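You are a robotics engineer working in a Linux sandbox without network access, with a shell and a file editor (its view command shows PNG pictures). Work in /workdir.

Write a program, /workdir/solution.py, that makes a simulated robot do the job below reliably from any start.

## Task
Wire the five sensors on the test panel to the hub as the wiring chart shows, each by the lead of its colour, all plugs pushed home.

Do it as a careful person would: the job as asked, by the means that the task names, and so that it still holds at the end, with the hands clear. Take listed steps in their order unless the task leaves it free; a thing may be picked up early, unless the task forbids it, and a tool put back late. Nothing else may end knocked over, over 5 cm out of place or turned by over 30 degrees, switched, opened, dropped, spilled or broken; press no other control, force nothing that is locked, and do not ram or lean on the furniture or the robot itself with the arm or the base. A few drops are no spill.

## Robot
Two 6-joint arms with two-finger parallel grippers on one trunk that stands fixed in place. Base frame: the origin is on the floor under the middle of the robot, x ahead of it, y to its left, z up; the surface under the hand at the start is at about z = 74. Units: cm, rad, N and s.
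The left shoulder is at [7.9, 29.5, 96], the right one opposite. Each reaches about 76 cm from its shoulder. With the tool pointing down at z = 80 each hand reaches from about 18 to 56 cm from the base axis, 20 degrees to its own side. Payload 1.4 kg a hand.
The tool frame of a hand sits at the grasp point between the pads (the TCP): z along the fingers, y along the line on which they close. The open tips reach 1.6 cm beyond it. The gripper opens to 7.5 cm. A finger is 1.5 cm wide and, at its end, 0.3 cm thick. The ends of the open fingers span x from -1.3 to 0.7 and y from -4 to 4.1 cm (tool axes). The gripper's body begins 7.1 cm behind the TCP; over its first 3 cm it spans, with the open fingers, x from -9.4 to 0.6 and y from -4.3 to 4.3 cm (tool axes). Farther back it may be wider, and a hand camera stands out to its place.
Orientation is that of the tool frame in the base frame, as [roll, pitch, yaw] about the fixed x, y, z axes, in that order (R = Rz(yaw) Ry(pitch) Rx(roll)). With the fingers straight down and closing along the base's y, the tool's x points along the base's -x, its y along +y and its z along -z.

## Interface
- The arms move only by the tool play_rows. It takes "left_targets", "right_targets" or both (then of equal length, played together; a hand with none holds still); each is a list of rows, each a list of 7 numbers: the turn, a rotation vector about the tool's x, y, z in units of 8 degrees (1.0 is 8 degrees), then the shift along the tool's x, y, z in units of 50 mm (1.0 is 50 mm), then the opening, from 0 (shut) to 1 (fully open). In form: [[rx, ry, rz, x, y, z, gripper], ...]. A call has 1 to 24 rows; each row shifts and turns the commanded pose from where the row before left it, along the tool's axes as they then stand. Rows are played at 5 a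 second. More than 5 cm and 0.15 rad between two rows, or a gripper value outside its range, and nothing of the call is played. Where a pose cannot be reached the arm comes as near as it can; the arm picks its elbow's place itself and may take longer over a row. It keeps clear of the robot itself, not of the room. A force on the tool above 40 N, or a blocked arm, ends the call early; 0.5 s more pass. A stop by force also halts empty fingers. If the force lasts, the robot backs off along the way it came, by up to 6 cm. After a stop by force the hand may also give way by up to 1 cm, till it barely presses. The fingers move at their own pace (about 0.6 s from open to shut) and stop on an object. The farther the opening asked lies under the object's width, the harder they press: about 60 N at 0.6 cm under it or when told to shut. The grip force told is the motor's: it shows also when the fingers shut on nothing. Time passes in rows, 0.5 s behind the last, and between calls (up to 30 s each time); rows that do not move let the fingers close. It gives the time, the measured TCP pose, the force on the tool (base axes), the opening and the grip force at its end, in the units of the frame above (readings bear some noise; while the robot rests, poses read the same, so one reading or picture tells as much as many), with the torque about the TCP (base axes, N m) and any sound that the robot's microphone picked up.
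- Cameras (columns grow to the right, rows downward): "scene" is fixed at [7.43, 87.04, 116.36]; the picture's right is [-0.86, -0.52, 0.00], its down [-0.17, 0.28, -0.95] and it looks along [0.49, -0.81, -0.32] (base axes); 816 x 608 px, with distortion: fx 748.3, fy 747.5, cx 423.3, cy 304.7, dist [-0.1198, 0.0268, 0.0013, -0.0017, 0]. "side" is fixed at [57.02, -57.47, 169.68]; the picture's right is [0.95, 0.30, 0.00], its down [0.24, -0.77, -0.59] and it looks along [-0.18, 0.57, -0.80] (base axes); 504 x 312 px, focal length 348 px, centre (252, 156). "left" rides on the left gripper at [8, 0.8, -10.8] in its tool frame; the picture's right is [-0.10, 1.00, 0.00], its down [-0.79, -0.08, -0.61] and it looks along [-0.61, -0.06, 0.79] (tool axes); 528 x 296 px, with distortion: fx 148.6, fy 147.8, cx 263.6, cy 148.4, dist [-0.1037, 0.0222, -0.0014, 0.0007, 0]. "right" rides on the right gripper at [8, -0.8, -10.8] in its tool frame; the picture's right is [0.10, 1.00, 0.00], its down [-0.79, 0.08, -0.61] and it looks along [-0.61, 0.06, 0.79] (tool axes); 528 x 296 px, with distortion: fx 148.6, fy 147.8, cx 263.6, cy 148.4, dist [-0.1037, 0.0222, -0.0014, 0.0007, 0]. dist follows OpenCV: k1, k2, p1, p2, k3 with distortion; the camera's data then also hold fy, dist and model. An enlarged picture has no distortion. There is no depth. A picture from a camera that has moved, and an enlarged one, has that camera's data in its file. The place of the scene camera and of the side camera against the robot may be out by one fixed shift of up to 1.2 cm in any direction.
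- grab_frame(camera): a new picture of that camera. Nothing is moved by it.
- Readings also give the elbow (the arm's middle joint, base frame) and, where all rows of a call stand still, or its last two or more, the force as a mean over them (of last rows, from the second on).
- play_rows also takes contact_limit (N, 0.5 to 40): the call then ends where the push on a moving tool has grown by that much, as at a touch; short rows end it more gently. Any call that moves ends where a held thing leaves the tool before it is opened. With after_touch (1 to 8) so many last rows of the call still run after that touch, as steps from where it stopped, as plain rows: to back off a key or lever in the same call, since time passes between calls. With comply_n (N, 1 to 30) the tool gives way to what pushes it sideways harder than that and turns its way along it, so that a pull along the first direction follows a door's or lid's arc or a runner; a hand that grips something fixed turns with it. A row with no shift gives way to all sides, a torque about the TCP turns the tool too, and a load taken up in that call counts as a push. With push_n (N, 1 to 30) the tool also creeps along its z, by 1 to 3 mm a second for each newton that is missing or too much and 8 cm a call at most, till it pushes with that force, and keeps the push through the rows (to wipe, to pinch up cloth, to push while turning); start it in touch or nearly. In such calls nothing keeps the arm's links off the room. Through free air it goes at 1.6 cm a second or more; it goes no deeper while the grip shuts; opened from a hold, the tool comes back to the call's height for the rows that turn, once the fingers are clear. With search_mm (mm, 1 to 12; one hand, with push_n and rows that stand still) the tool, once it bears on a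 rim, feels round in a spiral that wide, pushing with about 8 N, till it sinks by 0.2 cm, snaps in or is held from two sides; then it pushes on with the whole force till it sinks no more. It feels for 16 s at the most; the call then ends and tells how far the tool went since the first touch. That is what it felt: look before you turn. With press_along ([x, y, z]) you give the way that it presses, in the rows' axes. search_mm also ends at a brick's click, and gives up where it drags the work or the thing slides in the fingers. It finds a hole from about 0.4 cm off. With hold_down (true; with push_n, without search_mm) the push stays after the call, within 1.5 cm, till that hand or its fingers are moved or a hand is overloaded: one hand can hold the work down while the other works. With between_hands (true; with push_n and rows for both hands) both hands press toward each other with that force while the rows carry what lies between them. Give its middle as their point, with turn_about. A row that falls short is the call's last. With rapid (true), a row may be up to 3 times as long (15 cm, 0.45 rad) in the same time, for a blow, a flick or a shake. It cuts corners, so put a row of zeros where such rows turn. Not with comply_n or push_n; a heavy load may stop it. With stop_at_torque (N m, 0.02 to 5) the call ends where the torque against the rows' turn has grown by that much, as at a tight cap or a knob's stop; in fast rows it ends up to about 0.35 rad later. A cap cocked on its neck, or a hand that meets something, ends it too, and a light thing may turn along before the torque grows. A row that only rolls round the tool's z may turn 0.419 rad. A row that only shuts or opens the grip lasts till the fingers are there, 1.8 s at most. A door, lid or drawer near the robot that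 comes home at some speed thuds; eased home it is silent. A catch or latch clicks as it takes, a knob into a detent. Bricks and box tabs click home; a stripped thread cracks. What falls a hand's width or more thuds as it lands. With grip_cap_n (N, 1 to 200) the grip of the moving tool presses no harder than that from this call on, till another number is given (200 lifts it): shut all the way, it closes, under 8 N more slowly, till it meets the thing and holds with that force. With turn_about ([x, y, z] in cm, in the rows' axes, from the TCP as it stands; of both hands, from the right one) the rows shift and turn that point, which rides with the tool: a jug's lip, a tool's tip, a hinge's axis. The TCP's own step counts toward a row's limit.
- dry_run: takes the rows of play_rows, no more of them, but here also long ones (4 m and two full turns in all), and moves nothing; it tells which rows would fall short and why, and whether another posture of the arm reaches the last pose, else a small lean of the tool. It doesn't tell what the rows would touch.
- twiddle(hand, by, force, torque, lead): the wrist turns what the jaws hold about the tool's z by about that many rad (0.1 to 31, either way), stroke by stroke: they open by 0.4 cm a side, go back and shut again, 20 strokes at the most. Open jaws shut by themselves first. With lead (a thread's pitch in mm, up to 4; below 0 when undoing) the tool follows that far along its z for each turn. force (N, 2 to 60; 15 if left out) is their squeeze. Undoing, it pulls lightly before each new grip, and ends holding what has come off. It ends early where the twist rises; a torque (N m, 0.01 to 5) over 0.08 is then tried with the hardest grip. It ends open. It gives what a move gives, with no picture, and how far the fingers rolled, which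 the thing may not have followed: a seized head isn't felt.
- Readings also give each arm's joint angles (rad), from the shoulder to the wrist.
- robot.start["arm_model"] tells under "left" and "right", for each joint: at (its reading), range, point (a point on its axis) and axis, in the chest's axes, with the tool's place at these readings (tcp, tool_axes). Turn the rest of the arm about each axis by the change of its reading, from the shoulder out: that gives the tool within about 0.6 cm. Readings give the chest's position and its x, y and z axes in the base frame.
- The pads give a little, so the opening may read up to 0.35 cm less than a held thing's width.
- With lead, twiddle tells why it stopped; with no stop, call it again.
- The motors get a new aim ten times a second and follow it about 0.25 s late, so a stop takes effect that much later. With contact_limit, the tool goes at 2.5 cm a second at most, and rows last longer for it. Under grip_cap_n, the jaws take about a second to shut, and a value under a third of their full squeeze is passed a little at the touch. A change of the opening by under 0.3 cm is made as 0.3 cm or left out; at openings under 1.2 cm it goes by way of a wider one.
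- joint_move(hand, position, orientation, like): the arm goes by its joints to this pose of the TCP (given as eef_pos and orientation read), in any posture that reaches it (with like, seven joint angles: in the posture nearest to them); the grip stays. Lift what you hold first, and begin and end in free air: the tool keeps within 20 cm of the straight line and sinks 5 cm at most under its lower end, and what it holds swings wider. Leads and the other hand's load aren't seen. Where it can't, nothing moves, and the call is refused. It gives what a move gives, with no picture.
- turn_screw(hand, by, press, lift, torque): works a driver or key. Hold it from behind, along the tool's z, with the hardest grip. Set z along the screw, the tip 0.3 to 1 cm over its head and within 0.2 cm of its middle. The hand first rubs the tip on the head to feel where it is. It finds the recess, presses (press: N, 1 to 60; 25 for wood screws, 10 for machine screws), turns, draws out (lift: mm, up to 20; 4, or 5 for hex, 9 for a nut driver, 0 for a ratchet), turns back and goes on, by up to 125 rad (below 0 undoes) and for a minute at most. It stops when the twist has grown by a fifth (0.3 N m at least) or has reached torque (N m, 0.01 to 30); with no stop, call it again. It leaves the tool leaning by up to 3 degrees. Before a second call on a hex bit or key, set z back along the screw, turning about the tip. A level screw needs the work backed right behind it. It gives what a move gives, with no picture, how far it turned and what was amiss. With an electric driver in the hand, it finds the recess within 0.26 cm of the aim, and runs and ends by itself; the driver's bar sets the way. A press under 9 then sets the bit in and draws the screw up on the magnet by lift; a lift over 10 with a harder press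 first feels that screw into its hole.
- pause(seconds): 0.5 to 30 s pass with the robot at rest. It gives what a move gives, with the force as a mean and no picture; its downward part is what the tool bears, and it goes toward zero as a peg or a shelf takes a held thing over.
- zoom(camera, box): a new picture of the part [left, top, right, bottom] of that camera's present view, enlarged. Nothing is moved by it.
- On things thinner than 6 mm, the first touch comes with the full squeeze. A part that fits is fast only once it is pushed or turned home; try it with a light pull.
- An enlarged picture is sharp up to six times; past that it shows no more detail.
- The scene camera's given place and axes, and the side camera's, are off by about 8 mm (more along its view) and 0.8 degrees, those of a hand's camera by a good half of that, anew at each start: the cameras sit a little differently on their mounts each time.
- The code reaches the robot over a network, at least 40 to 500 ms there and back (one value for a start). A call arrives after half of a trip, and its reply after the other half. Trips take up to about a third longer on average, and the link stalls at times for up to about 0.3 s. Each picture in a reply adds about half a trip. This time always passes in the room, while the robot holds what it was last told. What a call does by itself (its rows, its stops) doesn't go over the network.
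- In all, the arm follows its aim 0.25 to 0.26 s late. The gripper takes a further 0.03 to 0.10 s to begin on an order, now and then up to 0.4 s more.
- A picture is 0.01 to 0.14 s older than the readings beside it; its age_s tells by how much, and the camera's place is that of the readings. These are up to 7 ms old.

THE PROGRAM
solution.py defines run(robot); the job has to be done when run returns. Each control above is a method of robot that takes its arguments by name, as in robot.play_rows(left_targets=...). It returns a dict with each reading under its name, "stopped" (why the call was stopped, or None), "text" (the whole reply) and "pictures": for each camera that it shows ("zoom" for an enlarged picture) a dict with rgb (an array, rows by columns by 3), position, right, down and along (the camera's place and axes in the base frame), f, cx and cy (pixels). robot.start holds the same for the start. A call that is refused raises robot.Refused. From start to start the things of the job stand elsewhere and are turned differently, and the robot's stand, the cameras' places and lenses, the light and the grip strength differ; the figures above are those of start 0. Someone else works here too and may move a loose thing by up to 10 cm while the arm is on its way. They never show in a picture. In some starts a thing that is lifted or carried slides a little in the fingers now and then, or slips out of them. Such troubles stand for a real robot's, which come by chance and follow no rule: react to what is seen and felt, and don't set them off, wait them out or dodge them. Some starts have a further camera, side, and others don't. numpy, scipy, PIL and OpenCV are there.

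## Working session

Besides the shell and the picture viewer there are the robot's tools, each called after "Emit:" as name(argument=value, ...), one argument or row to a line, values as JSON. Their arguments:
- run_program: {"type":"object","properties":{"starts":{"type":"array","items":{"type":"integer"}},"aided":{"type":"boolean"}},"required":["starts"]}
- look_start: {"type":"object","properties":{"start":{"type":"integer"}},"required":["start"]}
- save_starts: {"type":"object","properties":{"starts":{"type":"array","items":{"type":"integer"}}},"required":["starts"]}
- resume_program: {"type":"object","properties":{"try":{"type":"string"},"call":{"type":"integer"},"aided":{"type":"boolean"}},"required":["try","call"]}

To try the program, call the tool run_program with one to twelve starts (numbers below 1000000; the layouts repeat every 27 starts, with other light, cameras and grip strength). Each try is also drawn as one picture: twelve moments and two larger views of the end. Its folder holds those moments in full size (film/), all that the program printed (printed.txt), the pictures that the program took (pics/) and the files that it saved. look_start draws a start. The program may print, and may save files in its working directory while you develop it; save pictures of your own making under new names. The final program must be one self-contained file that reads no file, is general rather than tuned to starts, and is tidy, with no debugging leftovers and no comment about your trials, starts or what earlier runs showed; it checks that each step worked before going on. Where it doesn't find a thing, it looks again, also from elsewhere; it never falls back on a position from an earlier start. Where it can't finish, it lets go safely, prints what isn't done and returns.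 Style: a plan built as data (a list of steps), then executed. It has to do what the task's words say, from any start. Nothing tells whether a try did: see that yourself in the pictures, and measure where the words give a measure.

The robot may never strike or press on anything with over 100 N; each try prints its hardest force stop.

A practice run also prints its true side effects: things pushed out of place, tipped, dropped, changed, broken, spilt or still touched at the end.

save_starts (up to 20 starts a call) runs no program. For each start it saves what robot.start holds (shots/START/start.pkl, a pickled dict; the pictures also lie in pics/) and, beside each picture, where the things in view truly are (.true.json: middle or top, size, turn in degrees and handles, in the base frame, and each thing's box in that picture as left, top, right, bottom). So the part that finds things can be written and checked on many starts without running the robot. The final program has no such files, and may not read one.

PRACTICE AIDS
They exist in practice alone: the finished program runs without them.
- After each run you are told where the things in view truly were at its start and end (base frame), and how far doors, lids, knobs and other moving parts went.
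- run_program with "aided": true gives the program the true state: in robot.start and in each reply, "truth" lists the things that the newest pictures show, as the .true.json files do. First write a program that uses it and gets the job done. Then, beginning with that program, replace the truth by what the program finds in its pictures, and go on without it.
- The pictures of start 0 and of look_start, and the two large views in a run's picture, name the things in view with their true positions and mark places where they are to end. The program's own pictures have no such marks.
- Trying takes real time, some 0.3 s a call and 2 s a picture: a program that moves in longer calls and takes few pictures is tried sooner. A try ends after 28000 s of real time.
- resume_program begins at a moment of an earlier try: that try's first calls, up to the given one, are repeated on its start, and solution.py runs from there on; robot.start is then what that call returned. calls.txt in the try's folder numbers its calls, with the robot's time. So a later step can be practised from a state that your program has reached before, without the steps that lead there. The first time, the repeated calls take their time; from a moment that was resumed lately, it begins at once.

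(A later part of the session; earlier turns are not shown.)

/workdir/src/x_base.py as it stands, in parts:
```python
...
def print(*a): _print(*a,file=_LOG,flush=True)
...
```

```bash
cd /workdir; cat > brief.py <<'E'
import sys,re
t=open(f'runs/{sys.argv[1]}/out.txt').read()
a=t.find(sys.argv[2]) if len(sys.argv)>2 else t.find('PLAN'); b=t.find(sys.argv[3],a+5) if len(sys.argv)>3 else len(t)
out=''
for l in t[a:b].split('\n'):
    if l.startswith('  [') : 
        if 'snap' in l: out+=' SNAP'
        continue
    l=re.sub(r'\s+',' ',l).replace(', ',',').replace(',0.8]',']').replace('plug_in ','').replace("'","").strip()
    if l.startswith('held'): w=l.replace('[',' ').replace(']',' ').split(); out+=f' h{w[4]}/{w[5]}'; continue
    if l.startswith('PLAN'): l=l[l.index('}')+1:]
    out+=('\n' if l.startswith(('==','!!')) else ' | ')+re.sub(r' call \d+ real \d+','',l)
print(out)
E
for s in 3 7; do grep -B4 "FAILED the left hand did not" runs/016_start$s/out.txt | cut -c1-140 | head -5; done; python3 brief.py 016_start7 PLAN "== plug_in black"; python3 brief.py 016_start22; grep -h hang runs/016_*/out.txt | cut -c1-140
```

```text
  [187 t=243.8 play_rows l n=4 ] [50.82, -10.54, 85.91] F=[2.1, -1.4, -0.8] gap=2.37  ['stops so far: 1']
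   truth [([-1.1, -18.0, 0.1], -90.0), ([-1.0, -0.0, 0.1], -90.0)]
== move_lead orange 6.0 0 call 187 real 472
  [188 t=244.7 play_rows l n=17 ] [50.83, -10.59, 89.0] F=[0.2, 0.6, 0.4] gap=2.37  ["left hand out of reach, approached as far as the arm c
!! FAILED the left hand did not get where it was sent (None)
  [402 t=563.8 play_rows r n=8 ] [41.14, -1.32, 92.88] F=[-2.29, -1.69, -0.96] gap=2.38  ['stops so far: 7']
   saw 131 orange [([-10.2, 10.2, 0.8], 60)]
  [405 t=567.7 play_rows r n=14 ] [28.08, -41.44, 95.62] F=[-1.11, 0.14, -0.92] gap=2.38  ['stops so far: 7']
  [406 t=570.8 play_rows l n=15 ] [43.13, 4.95, 89.12] F=[-1.9, 2.3, -0.1] gap=2.98  ['left hand out of reach, approached as far as the arm 
!! FAILED the left hand did not get where it was sent (None)
 |  [(move_lead,yellow,36.0),(plug_in,black,P),(plug_in,black,4),(plug_in,purple,3),(plug_in,purple,D),(move_lead,orange,6.0),(plug_in,orange,5),(plug_in,orange,B),(plug_in,green,1),(plug_in,green,C),(plug_in,yellow,A),(plug_in,yellow,2)]
== move_lead yellow 36.0 0 | saw 30 yellow [([-4.0,-7.7],-3),([-3.7,-2.0],-3)] | placed 33 yellow [ 0.25 -0.04 0. ] pitch 0 clear 0.63 | took right [0] open 3.0 [-0.02 0. -0.18] pitch -0 | put ([-8.0,-7.7],-1) | saw 34 yellow [([-4.9,-2.3],-6),([-8.0,-7.8],-5)] | placed 37 yellow [0.37 0.2 0. ] pitch 0 clear 0.65 | took right [0] open 3.0 [ 0.07 0. -0.15] pitch -0 | put ([-8.0,-7.8],-1) | saw 38 yellow [([-5.2,-2.5],-5),([-7.9,-7.9],-4)] | placed 41 yellow [0.31 0.24 0. ] pitch 0 clear 0.66 | took right [0] open 3.0 [-0.07 0. -0.13] pitch -0 | put ([-8.0,-7.9],-1) | saw 42 yellow [([-5.4,-2.6],-3),([-8.2,-8.0],-2)] | placed 45 yellow [0.38 0.28 0. ] pitch 0 clear 0.66 | took right [0] open 3.0 [ 0.1 0. -0.15] pitch -0 | put ([-8.0,-8.0],-1)
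!! FAILED the yellow lead cannot be moved
== move_lead yellow 36.0 1 | saw 46 yellow [([-8.2,-8.3],-6),([-5.5,-2.6],-3)] | placed 49 yellow [0.25 0.24 0. ] pitch 0 clear 0.65 | took right [0] open 3.0 [-0.04 0. -0.15] pitch -0 | put ([-8.0,-8.3],-1) | saw 50 yellow [([-5.6,-2.8],-2),([-8.4,-8.6],-2)] | placed 53 yellow [0.31 0.24 0. ] pitch 0 clear 0.66 | took right [0] open 3.0 [ 0.09 0. -0.12] pitch 0 | put ([-8.0,-8.6],-1) | saw 54 yellow [([-8.1,-8.7],-1),([-5.6,-2.8],-1)] | placed 57 yellow [0.31 0.24 0. ] pitch 0 clear 0.66 | took right [0] open 3.0 [ 0.07 0. -0.11] pitch -0 | put ([-8.0,-8.7],-1) | saw 58 yellow [([-8.1,-8.9],-2),([-5.7,-2.8],0)] | placed 61 yellow [0.31 0.2 0. ] pitch 0 clear 0.67 | took right [0] open 3.0 [ 0.08 0. -0.12] pitch -0 | put ([-8.0,-8.9],-1)
!! FAILED the yellow lead cannot be moved
== move_lead yellow 36.0 2 | saw 62 yellow [([-5.7,-2.9],0),([-8.2,-9.0],-3)] | placed 65 yellow [0.5 0.12 0. ] pitch 0 clear 0.64 | took left [0] open 3.0 [ 0.08 0. -0.34] pitch -0 | hang ([-5.0,41.5,37.0],-1) [([-6.5,42.0,33.5],-89.0),([-15.9,38.1,1.2],100.0)] | put ([-8.0,38.5],-1) | saw 66 yellow [([-8.2,38.6],-11),([-7.1,34.4],-2)] | truth [([-8.9,39.1,-3.3],-99.0),([-7.7,35.2,-3.3],-91.0)] | 
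 |  [(move_lead,yellow,36.0),(move_lead,orange,36.0),(plug_in,black,P),(plug_in,black,4),(plug_in,green,1),(plug_in,green,C),(plug_in,purple,3),(plug_in,purple,D),(plug_in,yellow,2),(plug_in,yellow,A),(plug_in,orange,B),(plug_in,orange,5)]
== move_lead yellow 36.0 0 | saw 38 yellow [([-7.0,-4.2],-25),([-4.5,0.9],-25)] | placed 41 yellow [0.19 0.16 0. ] pitch 0 clear 0.69 | took right [0] open 3.0 [-0.02 0. -0.26] pitch 0 | hang ([-11.0,39.0,37.0],70) [([-15.6,34.1,-0.1],147.0),([-11.1,39.6,32.5],-21.0)] | put ([-14.0,36.0],70) | saw 42 yellow [([-14.0,35.1],72),([-16.3,35.4],51)] | truth [([-15.3,36.1,-3.4],-39.0),([-13.3,35.9,-3.4],-18.0)]
== move_lead orange 36.0 0 | saw 45 orange [([-8.9,-21.4],7),([-8.2,-27.0],8)] | placed 48 orange [ 0.25 -0.12 0. ] pitch 0 clear 0.70 | took right [0] open 3.0 [ 0.25 0. -0.14] pitch 0 | hang ([-11.0,39.0,37.0],70) [([-14.4,33.3,-0.4],148.0),([-11.2,39.7,32.3],-21.0)] | put ([-14.0,36.0],70) | saw 49 orange [([-14.5,35.7],75),([-17.4,32.7],45)] | truth [([-16.3,33.2,-3.4],-45.0),([-14.0,36.5,-2.3],-15.0)]
== black P 0 | saw 52 black [([-6.6,-14.4],-5),([-5.9,-8.8],-5)] | placed 55 black [ 0.19 -0.08 0. ] pitch 0 clear 0.54 | took right [] open 3.0 [-0.01 0. -0.09] pitch 0 h0./0.41 h0.03/0.37 h0.12/0.38 h0.13/0.44 | lined True 0.0 [-1.7 -0.04 0.06] SNAP | truth [([-4.8,-9.7,-3.3],-56.0),([-1.3,-23.1,-0.0],-90.0)]
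== black 4 0 | saw 60 black [([-5.7,-10.1],36)] | placed 62 black [ 0.19 -0.04 0. ] pitch 0 clear 0.56 | took right [] open 3.0 [ 0.13 0. -0.16] pitch -0 h0.18/0.31 h0.1/0.27 h0.23/0.25 h0.2/0.22 | lined True 0.0 [-1.66 -0.04 0.07] SNAP | truth [([-1.3,-4.0,0.1],-90.0),([-1.3,-23.2,0.0],-90.0)]
== green 1 0 | saw 67 green [([14.4,33.8],6),([15.0,28.3],6)] | placed 70 green [-0.06 0.08 0. ] pitch 0 clear 0.63 | took left [] open 3.0 [-0.19 0. -0.13] pitch -0 h0.23/0.68 h0.23/0.69 h0.23/0.71 | lined True 0.0 [-1.87 -0.05 0.04] SNAP | truth [([-7.3,23.6,-3.3],-42.0),([-1.2,7.3,0.0],-90.0)]
== green C 0 | saw 74 green [([-8.3,23.0],48)] | placed 76 green [-0.08 -0.13 1.01] pitch -3 clear 0.59 | took right [] open 3.0 [-0.07 0. 0.06] pitch -3 h-0.18/0.72
!! FAILED the green plug has shifted in the fingers | put ([-11.0,12.6],0)
== green C 1 | saw 78 green [([-6.9,14.2],32)] | placed 80 green [0.12 0.16 0. ] pitch 0 clear 0.64
!! FAILED the fingers closed to 0.2 cm on the green plug
== green C 2 | saw 81 green [([-6.7,14.3],32)] | placed 83 green [-0.12 0.24 0. ] pitch 0 clear 0.63
!! FAILED the fingers closed to 0.2 cm on the green plug
== green C 3 | saw 84 green [([-6.6,14.3],31)] | placed 86 green [-0.12 0.32 0. ] pitch 0 clear 0.64
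!! FAILED the fingers closed to 0.2 cm on the green plug
== green C 4 | END calls 239 real 557 | 
  [69 t=76.2 play_rows l n=9 {'contact_limit': 5}] [36.58, 0.74, 75.55] F=[-0.2, -1.0, 0.2] gap=3.04 stopped in row 8 (left hand): the force
   hang ([-8.0, 39.0, 37.0], 0) [([-14.7, 43.1, 2.2], 71.0), ([-8.2, 39.4, 33.5], -90.0)]
  [77 t=95.3 play_rows l n=8 {'contact_limit': 5}] [37.54, 43.33, 75.32] F=[-0.2, 0.4, 0.2] gap=1.38 stopped in row 8 (left hand): the force
  [92 t=112.0 play_rows r n=10 {'contact_limit': 5}] [37.95, -11.28, 75.57] F=[1.0, 0.8, 1.1] gap=3.0 stopped in row 9 (right hand): the for
  [112 t=136.3 play_rows r n=9 {'contact_limit': 5}] [40.69, -7.41, 75.52] F=[0.0, 0.1, -0.1] gap=2.98 stopped in row 8 (right hand): the fo
  [136 t=168.0 play_rows l n=9 {'contact_limit': 5}] [37.96, 16.27, 75.3] F=[0.0, 0.1, 0.2] gap=2.98 stopped in row 8 (left hand): the force
  [159 t=199.3 play_rows r n=9 {'contact_limit': 5}] [38.33, 15.21, 75.97] F=[-0.5, -0.5, 1.0] gap=2.98 stopped in row 8 (right hand): the f
  [182 t=229.4 play_rows r n=9 {'contact_limit': 5}] [45.09, -31.48, 75.39] F=[0.0, 0.6, 1.3] gap=2.98 stopped in row 8 (right hand): the fo
   hang ([-5.0, 9.0, 41.0], 35) [([-4.6, 5.3, 4.6], 116.0), ([-4.9, 10.1, 37.3], -56.0)]
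  [205 t=267.9 play_rows l n=10 {'contact_limit': 5}] [41.35, 11.01, 75.34] F=[-1.4, 0.7, 1.6] gap=2.66 stopped in row 9 (left hand): the fo
  [226 t=299.8 play_rows r n=9 {'contact_limit': 5}] [37.18, 7.22, 75.85] F=[-0.5, 0.6, -1.0] gap=2.98 stopped in row 8 (right hand): the fo
  [232 t=311.1 play_rows r n=9 {'contact_limit': 5}] [37.74, 12.67, 75.97] F=[-0.1, 0.1, -0.9] gap=1.46 stopped in row 9 (right hand): the f
  [249 t=342.8 play_rows r n=8 {'contact_limit': 5}] [40.47, 12.81, 76.36] F=[0.9, 1.1, -1.3] gap=1.37 stopped in row 7 (right hand): the fo
  [259 t=359.8 play_rows l n=9 {'contact_limit': 5}] [40.55, 9.42, 75.71] F=[-1.4, -0.2, 1.2] gap=2.98 stopped in row 9 (left hand): the for
  [268 t=372.7 play_rows l n=8 {'contact_limit': 5}] [40.56, 17.76, 75.28] F=[-0.4, 0.1, -0.5] gap=1.42 stopped in row 8 (left hand): the fo
  [277 t=385.0 play_rows l n=9 {'contact_limit': 5}] [40.44, 9.72, 75.69] F=[-0.2, -1.2, 0.4] gap=3.01 stopped in row 9 (left hand): the for
  [297 t=407.9 play_rows l n=8 {'contact_limit': 5}] [40.65, 17.41, 75.29] F=[0.3, -0.8, 0.3] gap=1.4 stopped in row 8 (left hand): the forc
  [306 t=420.2 play_rows l n=9 {'contact_limit': 5}] [40.93, 10.25, 75.61] F=[-0.1, -0.7, -0.5] gap=3.0 stopped in row 9 (left hand): the fo
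  [315 t=432.9 play_rows l n=8 {'contact_limit': 5}] [40.32, 17.78, 75.32] F=[0.3, -0.3, 0.2] gap=1.4 stopped in row 7 (left hand): the forc
  [324 t=445.2 play_rows l n=9 {'contact_limit': 5}] [41.16, 9.89, 75.67] F=[-0.6, 0.4, 1.5] gap=2.99 stopped in row 9 (left hand): the forc
  [333 t=458.2 play_rows l n=8 {'contact_limit': 5}] [40.62, 17.63, 75.35] F=[-0.2, -0.5, 0.1] gap=1.4 stopped in row 8 (left hand): the for
  [68 t=94.8 play_rows r n=9 {'contact_limit': 5}] [42.09, -17.43, 75.16] F=[-0.9, 0.5, 1.0] gap=3.0 stopped in row 8 (right hand): the forc
   hang ([-11.0, 39.0, 37.0], 70) [([-12.7, 30.7, 0.9], 85.0), ([-11.1, 39.8, 32.6], -74.0)]
  [76 t=114.4 play_rows r n=8 {'contact_limit': 5}] [39.33, 19.92, 76.04] F=[0.1, -0.2, -0.8] gap=0.26 stopped in row 7 (right hand): the fo
  [92 t=138.4 play_rows r n=9 {'contact_limit': 5}] [42.3, -29.79, 75.1] F=[0.0, -0.3, -0.1] gap=2.96 stopped in row 8 (right hand): the for
  [112 t=166.7 play_rows r n=9 {'contact_limit': 5}] [42.81, -26.1, 75.21] F=[-0.9, 0.0, 0.1] gap=2.96 stopped in row 8 (right hand): the fo
  [137 t=205.4 play_rows r n=9 {'contact_limit': 5}] [47.1, -0.09, 75.65] F=[1.2, 0.0, -0.8] gap=2.96 stopped in row 7 (right hand): the for
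  [161 t=245.1 play_rows r n=9 {'contact_limit': 5}] [48.54, 1.81, 75.48] F=[-0.3, -0.5, 0.7] gap=2.96 stopped in row 8 (right hand): the fo
  [184 t=276.3 play_rows r n=9 {'contact_limit': 5}] [61.01, -50.69, 75.43] F=[0.7, -0.6, 1.5] gap=2.96 stopped in row 8 (right hand): the f
   hang ([-5.0, 9.0, 41.0], 0) [([-13.9, 4.5, 5.0], 87.0), ([-5.5, 9.0, 37.7], -90.0)]
  [192 t=297.7 play_rows r n=8 {'contact_limit': 5}] [46.44, -6.28, 76.83] F=[0.9, 1.2, 0.2] gap=1.37 stopped in row 6 (right hand): the for
  [230 t=344.3 play_rows r n=9 {'contact_limit': 5}] [47.1, -7.65, 75.25] F=[-0.2, 0.9, -0.5] gap=3.0 stopped in row 8 (right hand): the for
  [256 t=380.6 play_rows l n=9 {'contact_limit': 5}] [45.06, 12.27, 75.43] F=[-0.2, 0.1, 0.4] gap=2.96 stopped in row 8 (left hand): the for
  [278 t=413.6 play_rows l n=9 {'contact_limit': 5}] [46.77, 17.54, 75.41] F=[0.2, -1.1, -0.2] gap=2.96 stopped in row 9 (left hand): the fo
  [284 t=424.3 play_rows l n=8 {'contact_limit': 5}] [43.99, 5.47, 75.44] F=[0.6, -0.4, 0.8] gap=1.37 stopped in row 7 (left hand): the forc
  [294 t=441.6 play_rows r n=9 {'contact_limit': 5}] [45.17, 5.63, 75.53] F=[-0.2, -0.2, 0.3] gap=2.37 stopped in row 8 (right hand): the fo
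  [317 t=478.3 play_rows r n=9 {'contact_limit': 5}] [43.33, 1.46, 75.55] F=[-0.2, 0.2, 1.0] gap=2.96 stopped in row 8 (right hand): the for
  [365 t=546.3 play_rows r n=9 {'contact_limit': 5}] [36.03, 2.2, 75.77] F=[0.5, 0.4, 0.0] gap=3.0 stopped in row 8 (right hand): the force 
  [78 t=95.8 play_rows r n=9 {'contact_limit': 5}] [41.67, -16.32, 75.59] F=[0.1, -0.6, -0.4] gap=3.0 stopped in row 8 (right hand): the for
   hang ([-11.0, 39.0, 37.0], 70) [([-15.6, 34.1, -0.1], 147.0), ([-11.1, 39.6, 32.5], -21.0)]
  [86 t=114.2 play_rows r n=10 {'contact_limit': 5}] [35.0, 23.96, 78.11] F=[0.1, 0.9, -0.7] gap=1.38 stopped in row 3 (right hand): the for
  [102 t=136.2 play_rows r n=10 {'contact_limit': 5}] [40.27, -39.64, 75.41] F=[-0.3, 0.7, 1.0] gap=2.97 stopped in row 8 (right hand): the 
   hang ([-11.0, 39.0, 37.0], 70) [([-14.4, 33.3, -0.4], 148.0), ([-11.2, 39.7, 32.3], -21.0)]
  [111 t=156.9 play_rows r n=10 {'contact_limit': 5}] [34.83, 23.44, 77.94] F=[-0.4, -0.8, 0.7] gap=1.38 stopped in row 2 (right hand): the 
  [127 t=179.0 play_rows r n=9 {'contact_limit': 5}] [42.02, -27.05, 75.41] F=[0.9, 0.2, 0.8] gap=2.97 stopped in row 8 (right hand): the fo
  [149 t=206.2 play_rows r n=9 {'contact_limit': 5}] [42.97, -22.75, 75.39] F=[-0.1, 0.8, 0.5] gap=2.97 stopped in row 7 (right hand): the f
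  [173 t=237.6 play_rows l n=10 {'contact_limit': 5}] [63.63, 15.27, 76.12] F=[0.0, 0.3, 0.4] gap=3.02 stopped in row 10 (left hand): the fo
  [203 t=288.1 play_rows r n=8 {'contact_limit': 5}] [37.65, 0.21, 76.16] F=[-0.7, -0.4, 0.5] gap=1.38 stopped in row 5 (right hand): the fo
  [213 t=306.5 play_rows l n=10 {'contact_limit': 5}] [39.02, -0.39, 75.99] F=[0.9, -0.2, 1.5] gap=2.98 stopped in row 10 (left hand): the f
  [224 t=322.8 play_rows l n=9 {'contact_limit': 5}] [38.85, -0.24, 76.03] F=[0.3, -0.6, 0.1] gap=3.0 stopped in row 9 (left hand): the forc
  [235 t=338.7 play_rows l n=10 {'contact_limit': 5}] [38.88, -0.1, 76.02] F=[-0.2, -0.4, 2.2] gap=3.02 stopped in row 9 (left hand): the fo
  [62 t=75.2 play_rows l n=11 {'contact_limit': 5}] [42.79, 3.3, 75.95] F=[-0.8, 1.1, 0.0] gap=3.02 stopped in row 10 (left hand): the force
   hang ([-8.0, 44.0, 37.0], 1) [([-15.4, 47.3, 1.8], 74.0), ([-6.9, 43.9, 33.0], -90.0)]
  [70 t=95.2 play_rows l n=8 {'contact_limit': 5}] [42.44, 48.47, 75.69] F=[-0.8, -0.6, 2.8] gap=1.36 stopped in row 8 (left hand): the forc
  [85 t=113.7 play_rows r n=10 {'contact_limit': 5}] [49.82, -14.72, 75.59] F=[0.0, -0.2, 0.6] gap=3.0 stopped in row 9 (right hand): the fo
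  [105 t=139.9 play_rows r n=9 {'contact_limit': 5}] [47.7, -8.85, 75.64] F=[-0.3, 0.1, 1.6] gap=2.96 stopped in row 8 (right hand): the for
  [146 t=190.3 play_rows l n=9 {'contact_limit': 5}] [48.7, 11.47, 75.88] F=[-0.4, 0.3, 1.9] gap=2.96 stopped in row 8 (left hand): the forc
  [170 t=221.1 play_rows l n=9 {'contact_limit': 5}] [49.87, 15.61, 75.9] F=[1.5, -1.5, -0.1] gap=2.96 stopped in row 8 (left hand): the for
  [198 t=260.6 play_rows r n=9 {'contact_limit': 5}] [57.54, -28.21, 75.55] F=[-0.8, -0.1, -0.5] gap=2.96 stopped in row 9 (right hand): the
   hang ([-8.0, 9.0, 41.0], 35) [([-13.4, 3.6, 4.9], 118.0), ([-7.3, 9.3, 37.8], -55.0)]
  [206 t=281.6 play_rows r n=9 {'contact_limit': 5}] [42.86, 14.02, 76.02] F=[0.2, -0.3, 0.2] gap=1.36 stopped in row 9 (right hand): the fo
  [221 t=302.0 play_rows l n=9 {'contact_limit': 5}] [42.89, 13.63, 75.91] F=[0.3, -0.1, -1.0] gap=2.96 stopped in row 9 (left hand): the fo
  [243 t=333.0 play_rows l n=9 {'contact_limit': 5}] [41.61, 14.81, 75.9] F=[0.5, -0.1, 0.4] gap=2.96 stopped in row 9 (left hand): the forc
  [267 t=362.6 play_rows l n=9 {'contact_limit': 5}] [50.42, 35.36, 75.77] F=[-0.9, -0.5, 0.9] gap=2.96 stopped in row 8 (left hand): the fo
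  [289 t=392.6 play_rows l n=9 {'contact_limit': 5}] [45.35, 31.62, 75.85] F=[0.5, -0.6, -0.1] gap=2.96 stopped in row 8 (left hand): the fo
  [310 t=424.8 play_rows l n=9 {'contact_limit': 5}] [42.3, 47.99, 75.75] F=[-0.3, 0.4, 0.2] gap=2.96 stopped in row 8 (left hand): the forc
  [341 t=461.4 play_rows l n=9 {'contact_limit': 5}] [37.91, 43.09, 75.83] F=[0.2, -0.4, 1.0] gap=2.96 stopped in row 8 (left hand): the for
  [67 t=81.4 play_rows l n=9 {'contact_limit': 5}] [43.6, -5.18, 75.7] F=[0.5, 0.3, -0.4] gap=3.0 stopped in row 9 (left hand): the force on
   hang ([-5.0, 39.0, 37.0], 1) [([-12.4, 43.9, 1.7], 72.0), ([-5.4, 38.0, 33.5], -90.0)]
  [90 t=118.6 play_rows r n=9 {'contact_limit': 5}] [42.24, -16.36, 75.12] F=[-0.4, -0.3, 0.1] gap=3.0 stopped in row 9 (right hand): the fo
  [112 t=145.2 play_rows r n=9 {'contact_limit': 5}] [45.47, -14.23, 74.91] F=[-1.4, -0.9, 1.0] gap=2.98 stopped in row 8 (right hand): the 
  [138 t=180.5 play_rows l n=9 {'contact_limit': 5}] [47.96, -1.03, 75.56] F=[0.2, 0.0, 0.2] gap=2.98 stopped in row 9 (left hand): the forc
  [155 t=206.3 play_rows r n=9 {'contact_limit': 5}] [45.84, -2.09, 75.12] F=[-1.1, 0.6, 0.4] gap=2.98 stopped in row 9 (right hand): the fo
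  [179 t=242.5 play_rows r n=9 {'contact_limit': 5}] [48.71, 3.73, 75.12] F=[-0.3, -0.1, 0.6] gap=2.98 stopped in row 9 (right hand): the fo
  [202 t=271.1 play_rows r n=9 {'contact_limit': 5}] [49.2, -34.06, 74.89] F=[-1.1, 0.6, 0.9] gap=2.96 stopped in row 9 (right hand): the fo
   hang ([-5.0, 9.0, 41.0], 1) [([-9.3, 4.1, 5.1], 85.0), ([-5.2, 8.4, 38.0], -90.0)]
  [210 t=290.2 play_rows r n=8 {'contact_limit': 5}] [46.11, 3.32, 76.77] F=[1.5, 2.0, -0.7] gap=1.38 stopped in row 5 (right hand): the for
  [226 t=312.4 play_rows r n=9 {'contact_limit': 5}] [45.64, 2.44, 76.09] F=[1.9, 1.9, -0.9] gap=2.27 stopped in row 6 (right hand): the for
  [239 t=333.7 play_rows r n=10 {'contact_limit': 5}] [45.75, 2.55, 75.28] F=[1.5, 1.3, 0.7] gap=3.08 stopped in row 9 (right hand): the for
  [285 t=396.0 play_rows l n=9 {'contact_limit': 5}] [42.35, 18.6, 75.36] F=[-0.4, 0.2, 1.2] gap=2.98 stopped in row 8 (left hand): the forc
  [307 t=426.5 play_rows l n=9 {'contact_limit': 5}] [45.36, 20.84, 75.51] F=[-0.4, 0.4, 0.0] gap=2.98 stopped in row 9 (left hand): the for
  [313 t=436.7 play_rows l n=8 {'contact_limit': 5}] [42.38, 15.42, 75.4] F=[-0.2, 0.6, -0.2] gap=1.38 stopped in row 8 (left hand): the for
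  [323 t=453.1 play_rows r n=9 {'contact_limit': 5}] [43.89, 14.98, 75.27] F=[-0.7, 0.0, 0.0] gap=2.98 stopped in row 8 (right hand): the fo
  [345 t=484.5 play_rows l n=9 {'contact_limit': 5}] [45.27, 32.68, 75.35] F=[-0.6, 0.4, 0.8] gap=2.96 stopped in row 8 (left hand): the for
  [380 t=524.3 play_rows l n=9 {'contact_limit': 5}] [41.85, 33.96, 75.48] F=[0.0, -0.4, -0.5] gap=2.98 stopped in row 8 (left hand): the fo
  [63 t=78.9 play_rows r n=9 {'contact_limit': 5}] [49.66, -15.3, 75.42] F=[-0.1, 0.6, -0.8] gap=3.0 stopped in row 8 (right hand): the forc
  [79 t=103.8 play_rows r n=11 {'contact_limit': 5}] [45.7, -15.1, 75.4] F=[-0.3, 0.0, 0.2] gap=2.98 stopped in row 10 (right hand): the for
  [95 t=128.2 play_rows r n=10 {'contact_limit': 5}] [45.89, -15.25, 75.39] F=[0.3, 0.3, 1.1] gap=2.98 stopped in row 9 (right hand): the fo
  [101 t=136.8 play_rows r n=7 {'contact_limit': 5}] [45.71, -15.38, 75.4] F=[0.3, -0.3, 0.0] gap=1.38 stopped in row 7 (right hand): the fo
  [111 t=152.0 play_rows r n=10 {'contact_limit': 5}] [45.52, -15.42, 75.41] F=[-0.1, -0.4, 0.5] gap=2.98 stopped in row 9 (right hand): the
  [117 t=160.8 play_rows r n=8 {'contact_limit': 5}] [45.26, -15.63, 75.38] F=[0.0, 0.9, 0.5] gap=1.38 stopped in row 7 (right hand): the fo
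  [128 t=176.2 play_rows r n=10 {'contact_limit': 5}] [45.51, -15.71, 75.39] F=[-0.5, 1.0, 0.1] gap=2.96 stopped in row 9 (right hand): the 
  [134 t=185.0 play_rows r n=8 {'contact_limit': 5}] [45.44, -15.93, 75.41] F=[-0.7, 0.3, -0.3] gap=1.38 stopped in row 7 (right hand): the 
  [144 t=199.9 play_rows r n=9 {'contact_limit': 5}] [45.33, -15.92, 75.39] F=[-0.7, -0.4, 0.6] gap=2.98 stopped in row 8 (right hand): the 
  [150 t=208.9 play_rows r n=8 {'contact_limit': 5}] [45.54, -16.05, 75.37] F=[0.3, 0.2, 1.0] gap=1.38 stopped in row 8 (right hand): the fo
  [160 t=223.7 play_rows r n=10 {'contact_limit': 5}] [45.61, -16.02, 75.37] F=[0.6, 1.2, 1.0] gap=2.98 stopped in row 9 (right hand): the f
  [166 t=233.1 play_rows r n=8 {'contact_limit': 5}] [45.65, -16.17, 75.35] F=[-1.1, -0.7, 0.2] gap=1.38 stopped in row 8 (right hand): the 
  [176 t=247.7 play_rows r n=10 {'contact_limit': 5}] [45.6, -16.28, 75.37] F=[-0.1, -0.4, 0.4] gap=2.98 stopped in row 9 (right hand): the 
  [182 t=256.6 play_rows r n=8 {'contact_limit': 5}] [45.53, -16.4, 75.39] F=[-0.2, 0.3, 0.5] gap=1.38 stopped in row 8 (right hand): the fo
  [194 t=274.3 play_rows l n=9 {'contact_limit': 5}] [48.58, -9.48, 75.08] F=[-0.2, 0.6, 1.2] gap=2.99 stopped in row 8 (left hand): the for
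   hang ([-5.0, 41.5, 37.0], -1) [([-6.5, 42.0, 33.5], -89.0), ([-15.9, 38.1, 1.2], 100.0)]
  [202 t=294.2 play_rows l n=8 {'contact_limit': 5}] [45.36, 30.65, 74.58] F=[0.0, -0.7, -0.6] gap=1.38 stopped in row 8 (left hand): the fo
  [217 t=312.7 play_rows r n=9 {'contact_limit': 5}] [47.89, -30.38, 75.37] F=[-0.4, 1.0, 1.7] gap=2.96 stopped in row 8 (right hand): the f
  [223 t=322.3 play_rows r n=8 {'contact_limit': 5}] [42.54, -24.94, 75.31] F=[0.0, -0.2, -0.1] gap=0.26 stopped in row 8 (right hand): the 
  [233 t=334.9 play_rows r n=10 {'contact_limit': 5}] [45.67, -24.87, 75.35] F=[-0.4, 0.4, 1.2] gap=2.96 stopped in row 10 (right hand): the
  [266 t=372.1 play_rows r n=9 {'contact_limit': 5}] [46.82, -22.52, 75.4] F=[-0.6, 0.8, 0.4] gap=2.98 stopped in row 8 (right hand): the fo
  [289 t=407.9 play_rows r n=9 {'contact_limit': 5}] [48.92, 2.35, 75.67] F=[-0.7, -0.2, 0.1] gap=2.98 stopped in row 9 (right hand): the fo
  [313 t=445.4 play_rows r n=9 {'contact_limit': 5}] [48.44, 6.05, 75.75] F=[0.3, 0.5, 1.1] gap=2.98 stopped in row 8 (right hand): the forc
  [360 t=497.3 play_rows r n=9 {'contact_limit': 5}] [50.72, -41.98, 75.4] F=[-1.3, 0.3, 1.8] gap=2.98 stopped in row 9 (right hand): the fo
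   hang ([-5.0, 9.0, 41.0], -2) [([-14.2, 12.0, 5.1], 80.0), ([-5.8, 9.7, 37.8], -90.0)]
  [368 t=517.7 play_rows r n=8 {'contact_limit': 5}] [45.77, -1.58, 75.56] F=[-0.4, 0.3, -0.5] gap=1.38 stopped in row 8 (right hand): the f
  [384 t=541.9 play_rows r n=9 {'contact_limit': 5}] [45.87, -1.79, 75.58] F=[-0.6, -0.7, 1.2] gap=2.98 stopped in row 8 (right hand): the f
```

```bash
cd /workdir; ls; ls src; wc -l src/*.py; cat build.sh; ls runs
```

```text
__pycache__
brief.py
build.sh
data.py
ed.py
fitmodel.py
lib.py
mont.py
out.txt
pics
plotlay.py
runs
shots
show.py
solution.py
src
start0
t_black.py
t_cal.py
t_chart.py
t_find.py
t_free.py
t_held.py
t_k.py
t_lay.py
t_lined.py
t_panel.py
t_plan.py
t_pre.py
t_reach.py
t_tips.py
tmp
a_geom.py
b_panel.py
c_rig.py
d_plug.py
e_chart.py
f_bench.py
g_hands.py
h_steps.py
x_aided.py
x_base.py
x_dev.py
x_dev2.py
x_exp1.py
x_exp2.py
x_exp3.py
x_exp4.py
x_hook.py
  145 src/a_geom.py
  124 src/b_panel.py
  276 src/c_rig.py
  175 src/d_plug.py
   63 src/e_chart.py
  160 src/f_bench.py
  121 src/g_hands.py
  262 src/h_steps.py
   74 src/x_aided.py
   59 src/x_base.py
   48 src/x_dev.py
   36 src/x_dev2.py
   25 src/x_exp1.py
    9 src/x_exp2.py
   17 src/x_exp3.py
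   27 src/x_exp4.py
   70 src/x_hook.py
 1691 total
#!/bin/bash
cd /workdir/src
cat a_geom.py b_panel.py c_rig.py d_plug.py e_chart.py f_bench.py g_hands.py h_steps.py > ../solution.py
if [ "$1" = dev ]; then cat x_dev2.py x_hook.py $2 >> ../solution.py; fi
python3 -m py_compile ../solution.py && wc -l ../solution.py
003_start0
004_start0
005_start0
005_start1
005_start16
005_start26
006_start1
006_start16
007_start0
007_start14
007_start3
008_start0
009_start0
010_start0
011_start0
012_start0
013_start0
013_start1
013_start16
013_start3
014_start12
014_start19
014_start2
014_start22
014_start26
014_start30
014_start4
014_start5
014_start7
014_start9
015_start1
015_start2
016_start0
016_start16
016_start22
016_start3
016_start5
016_start7
```

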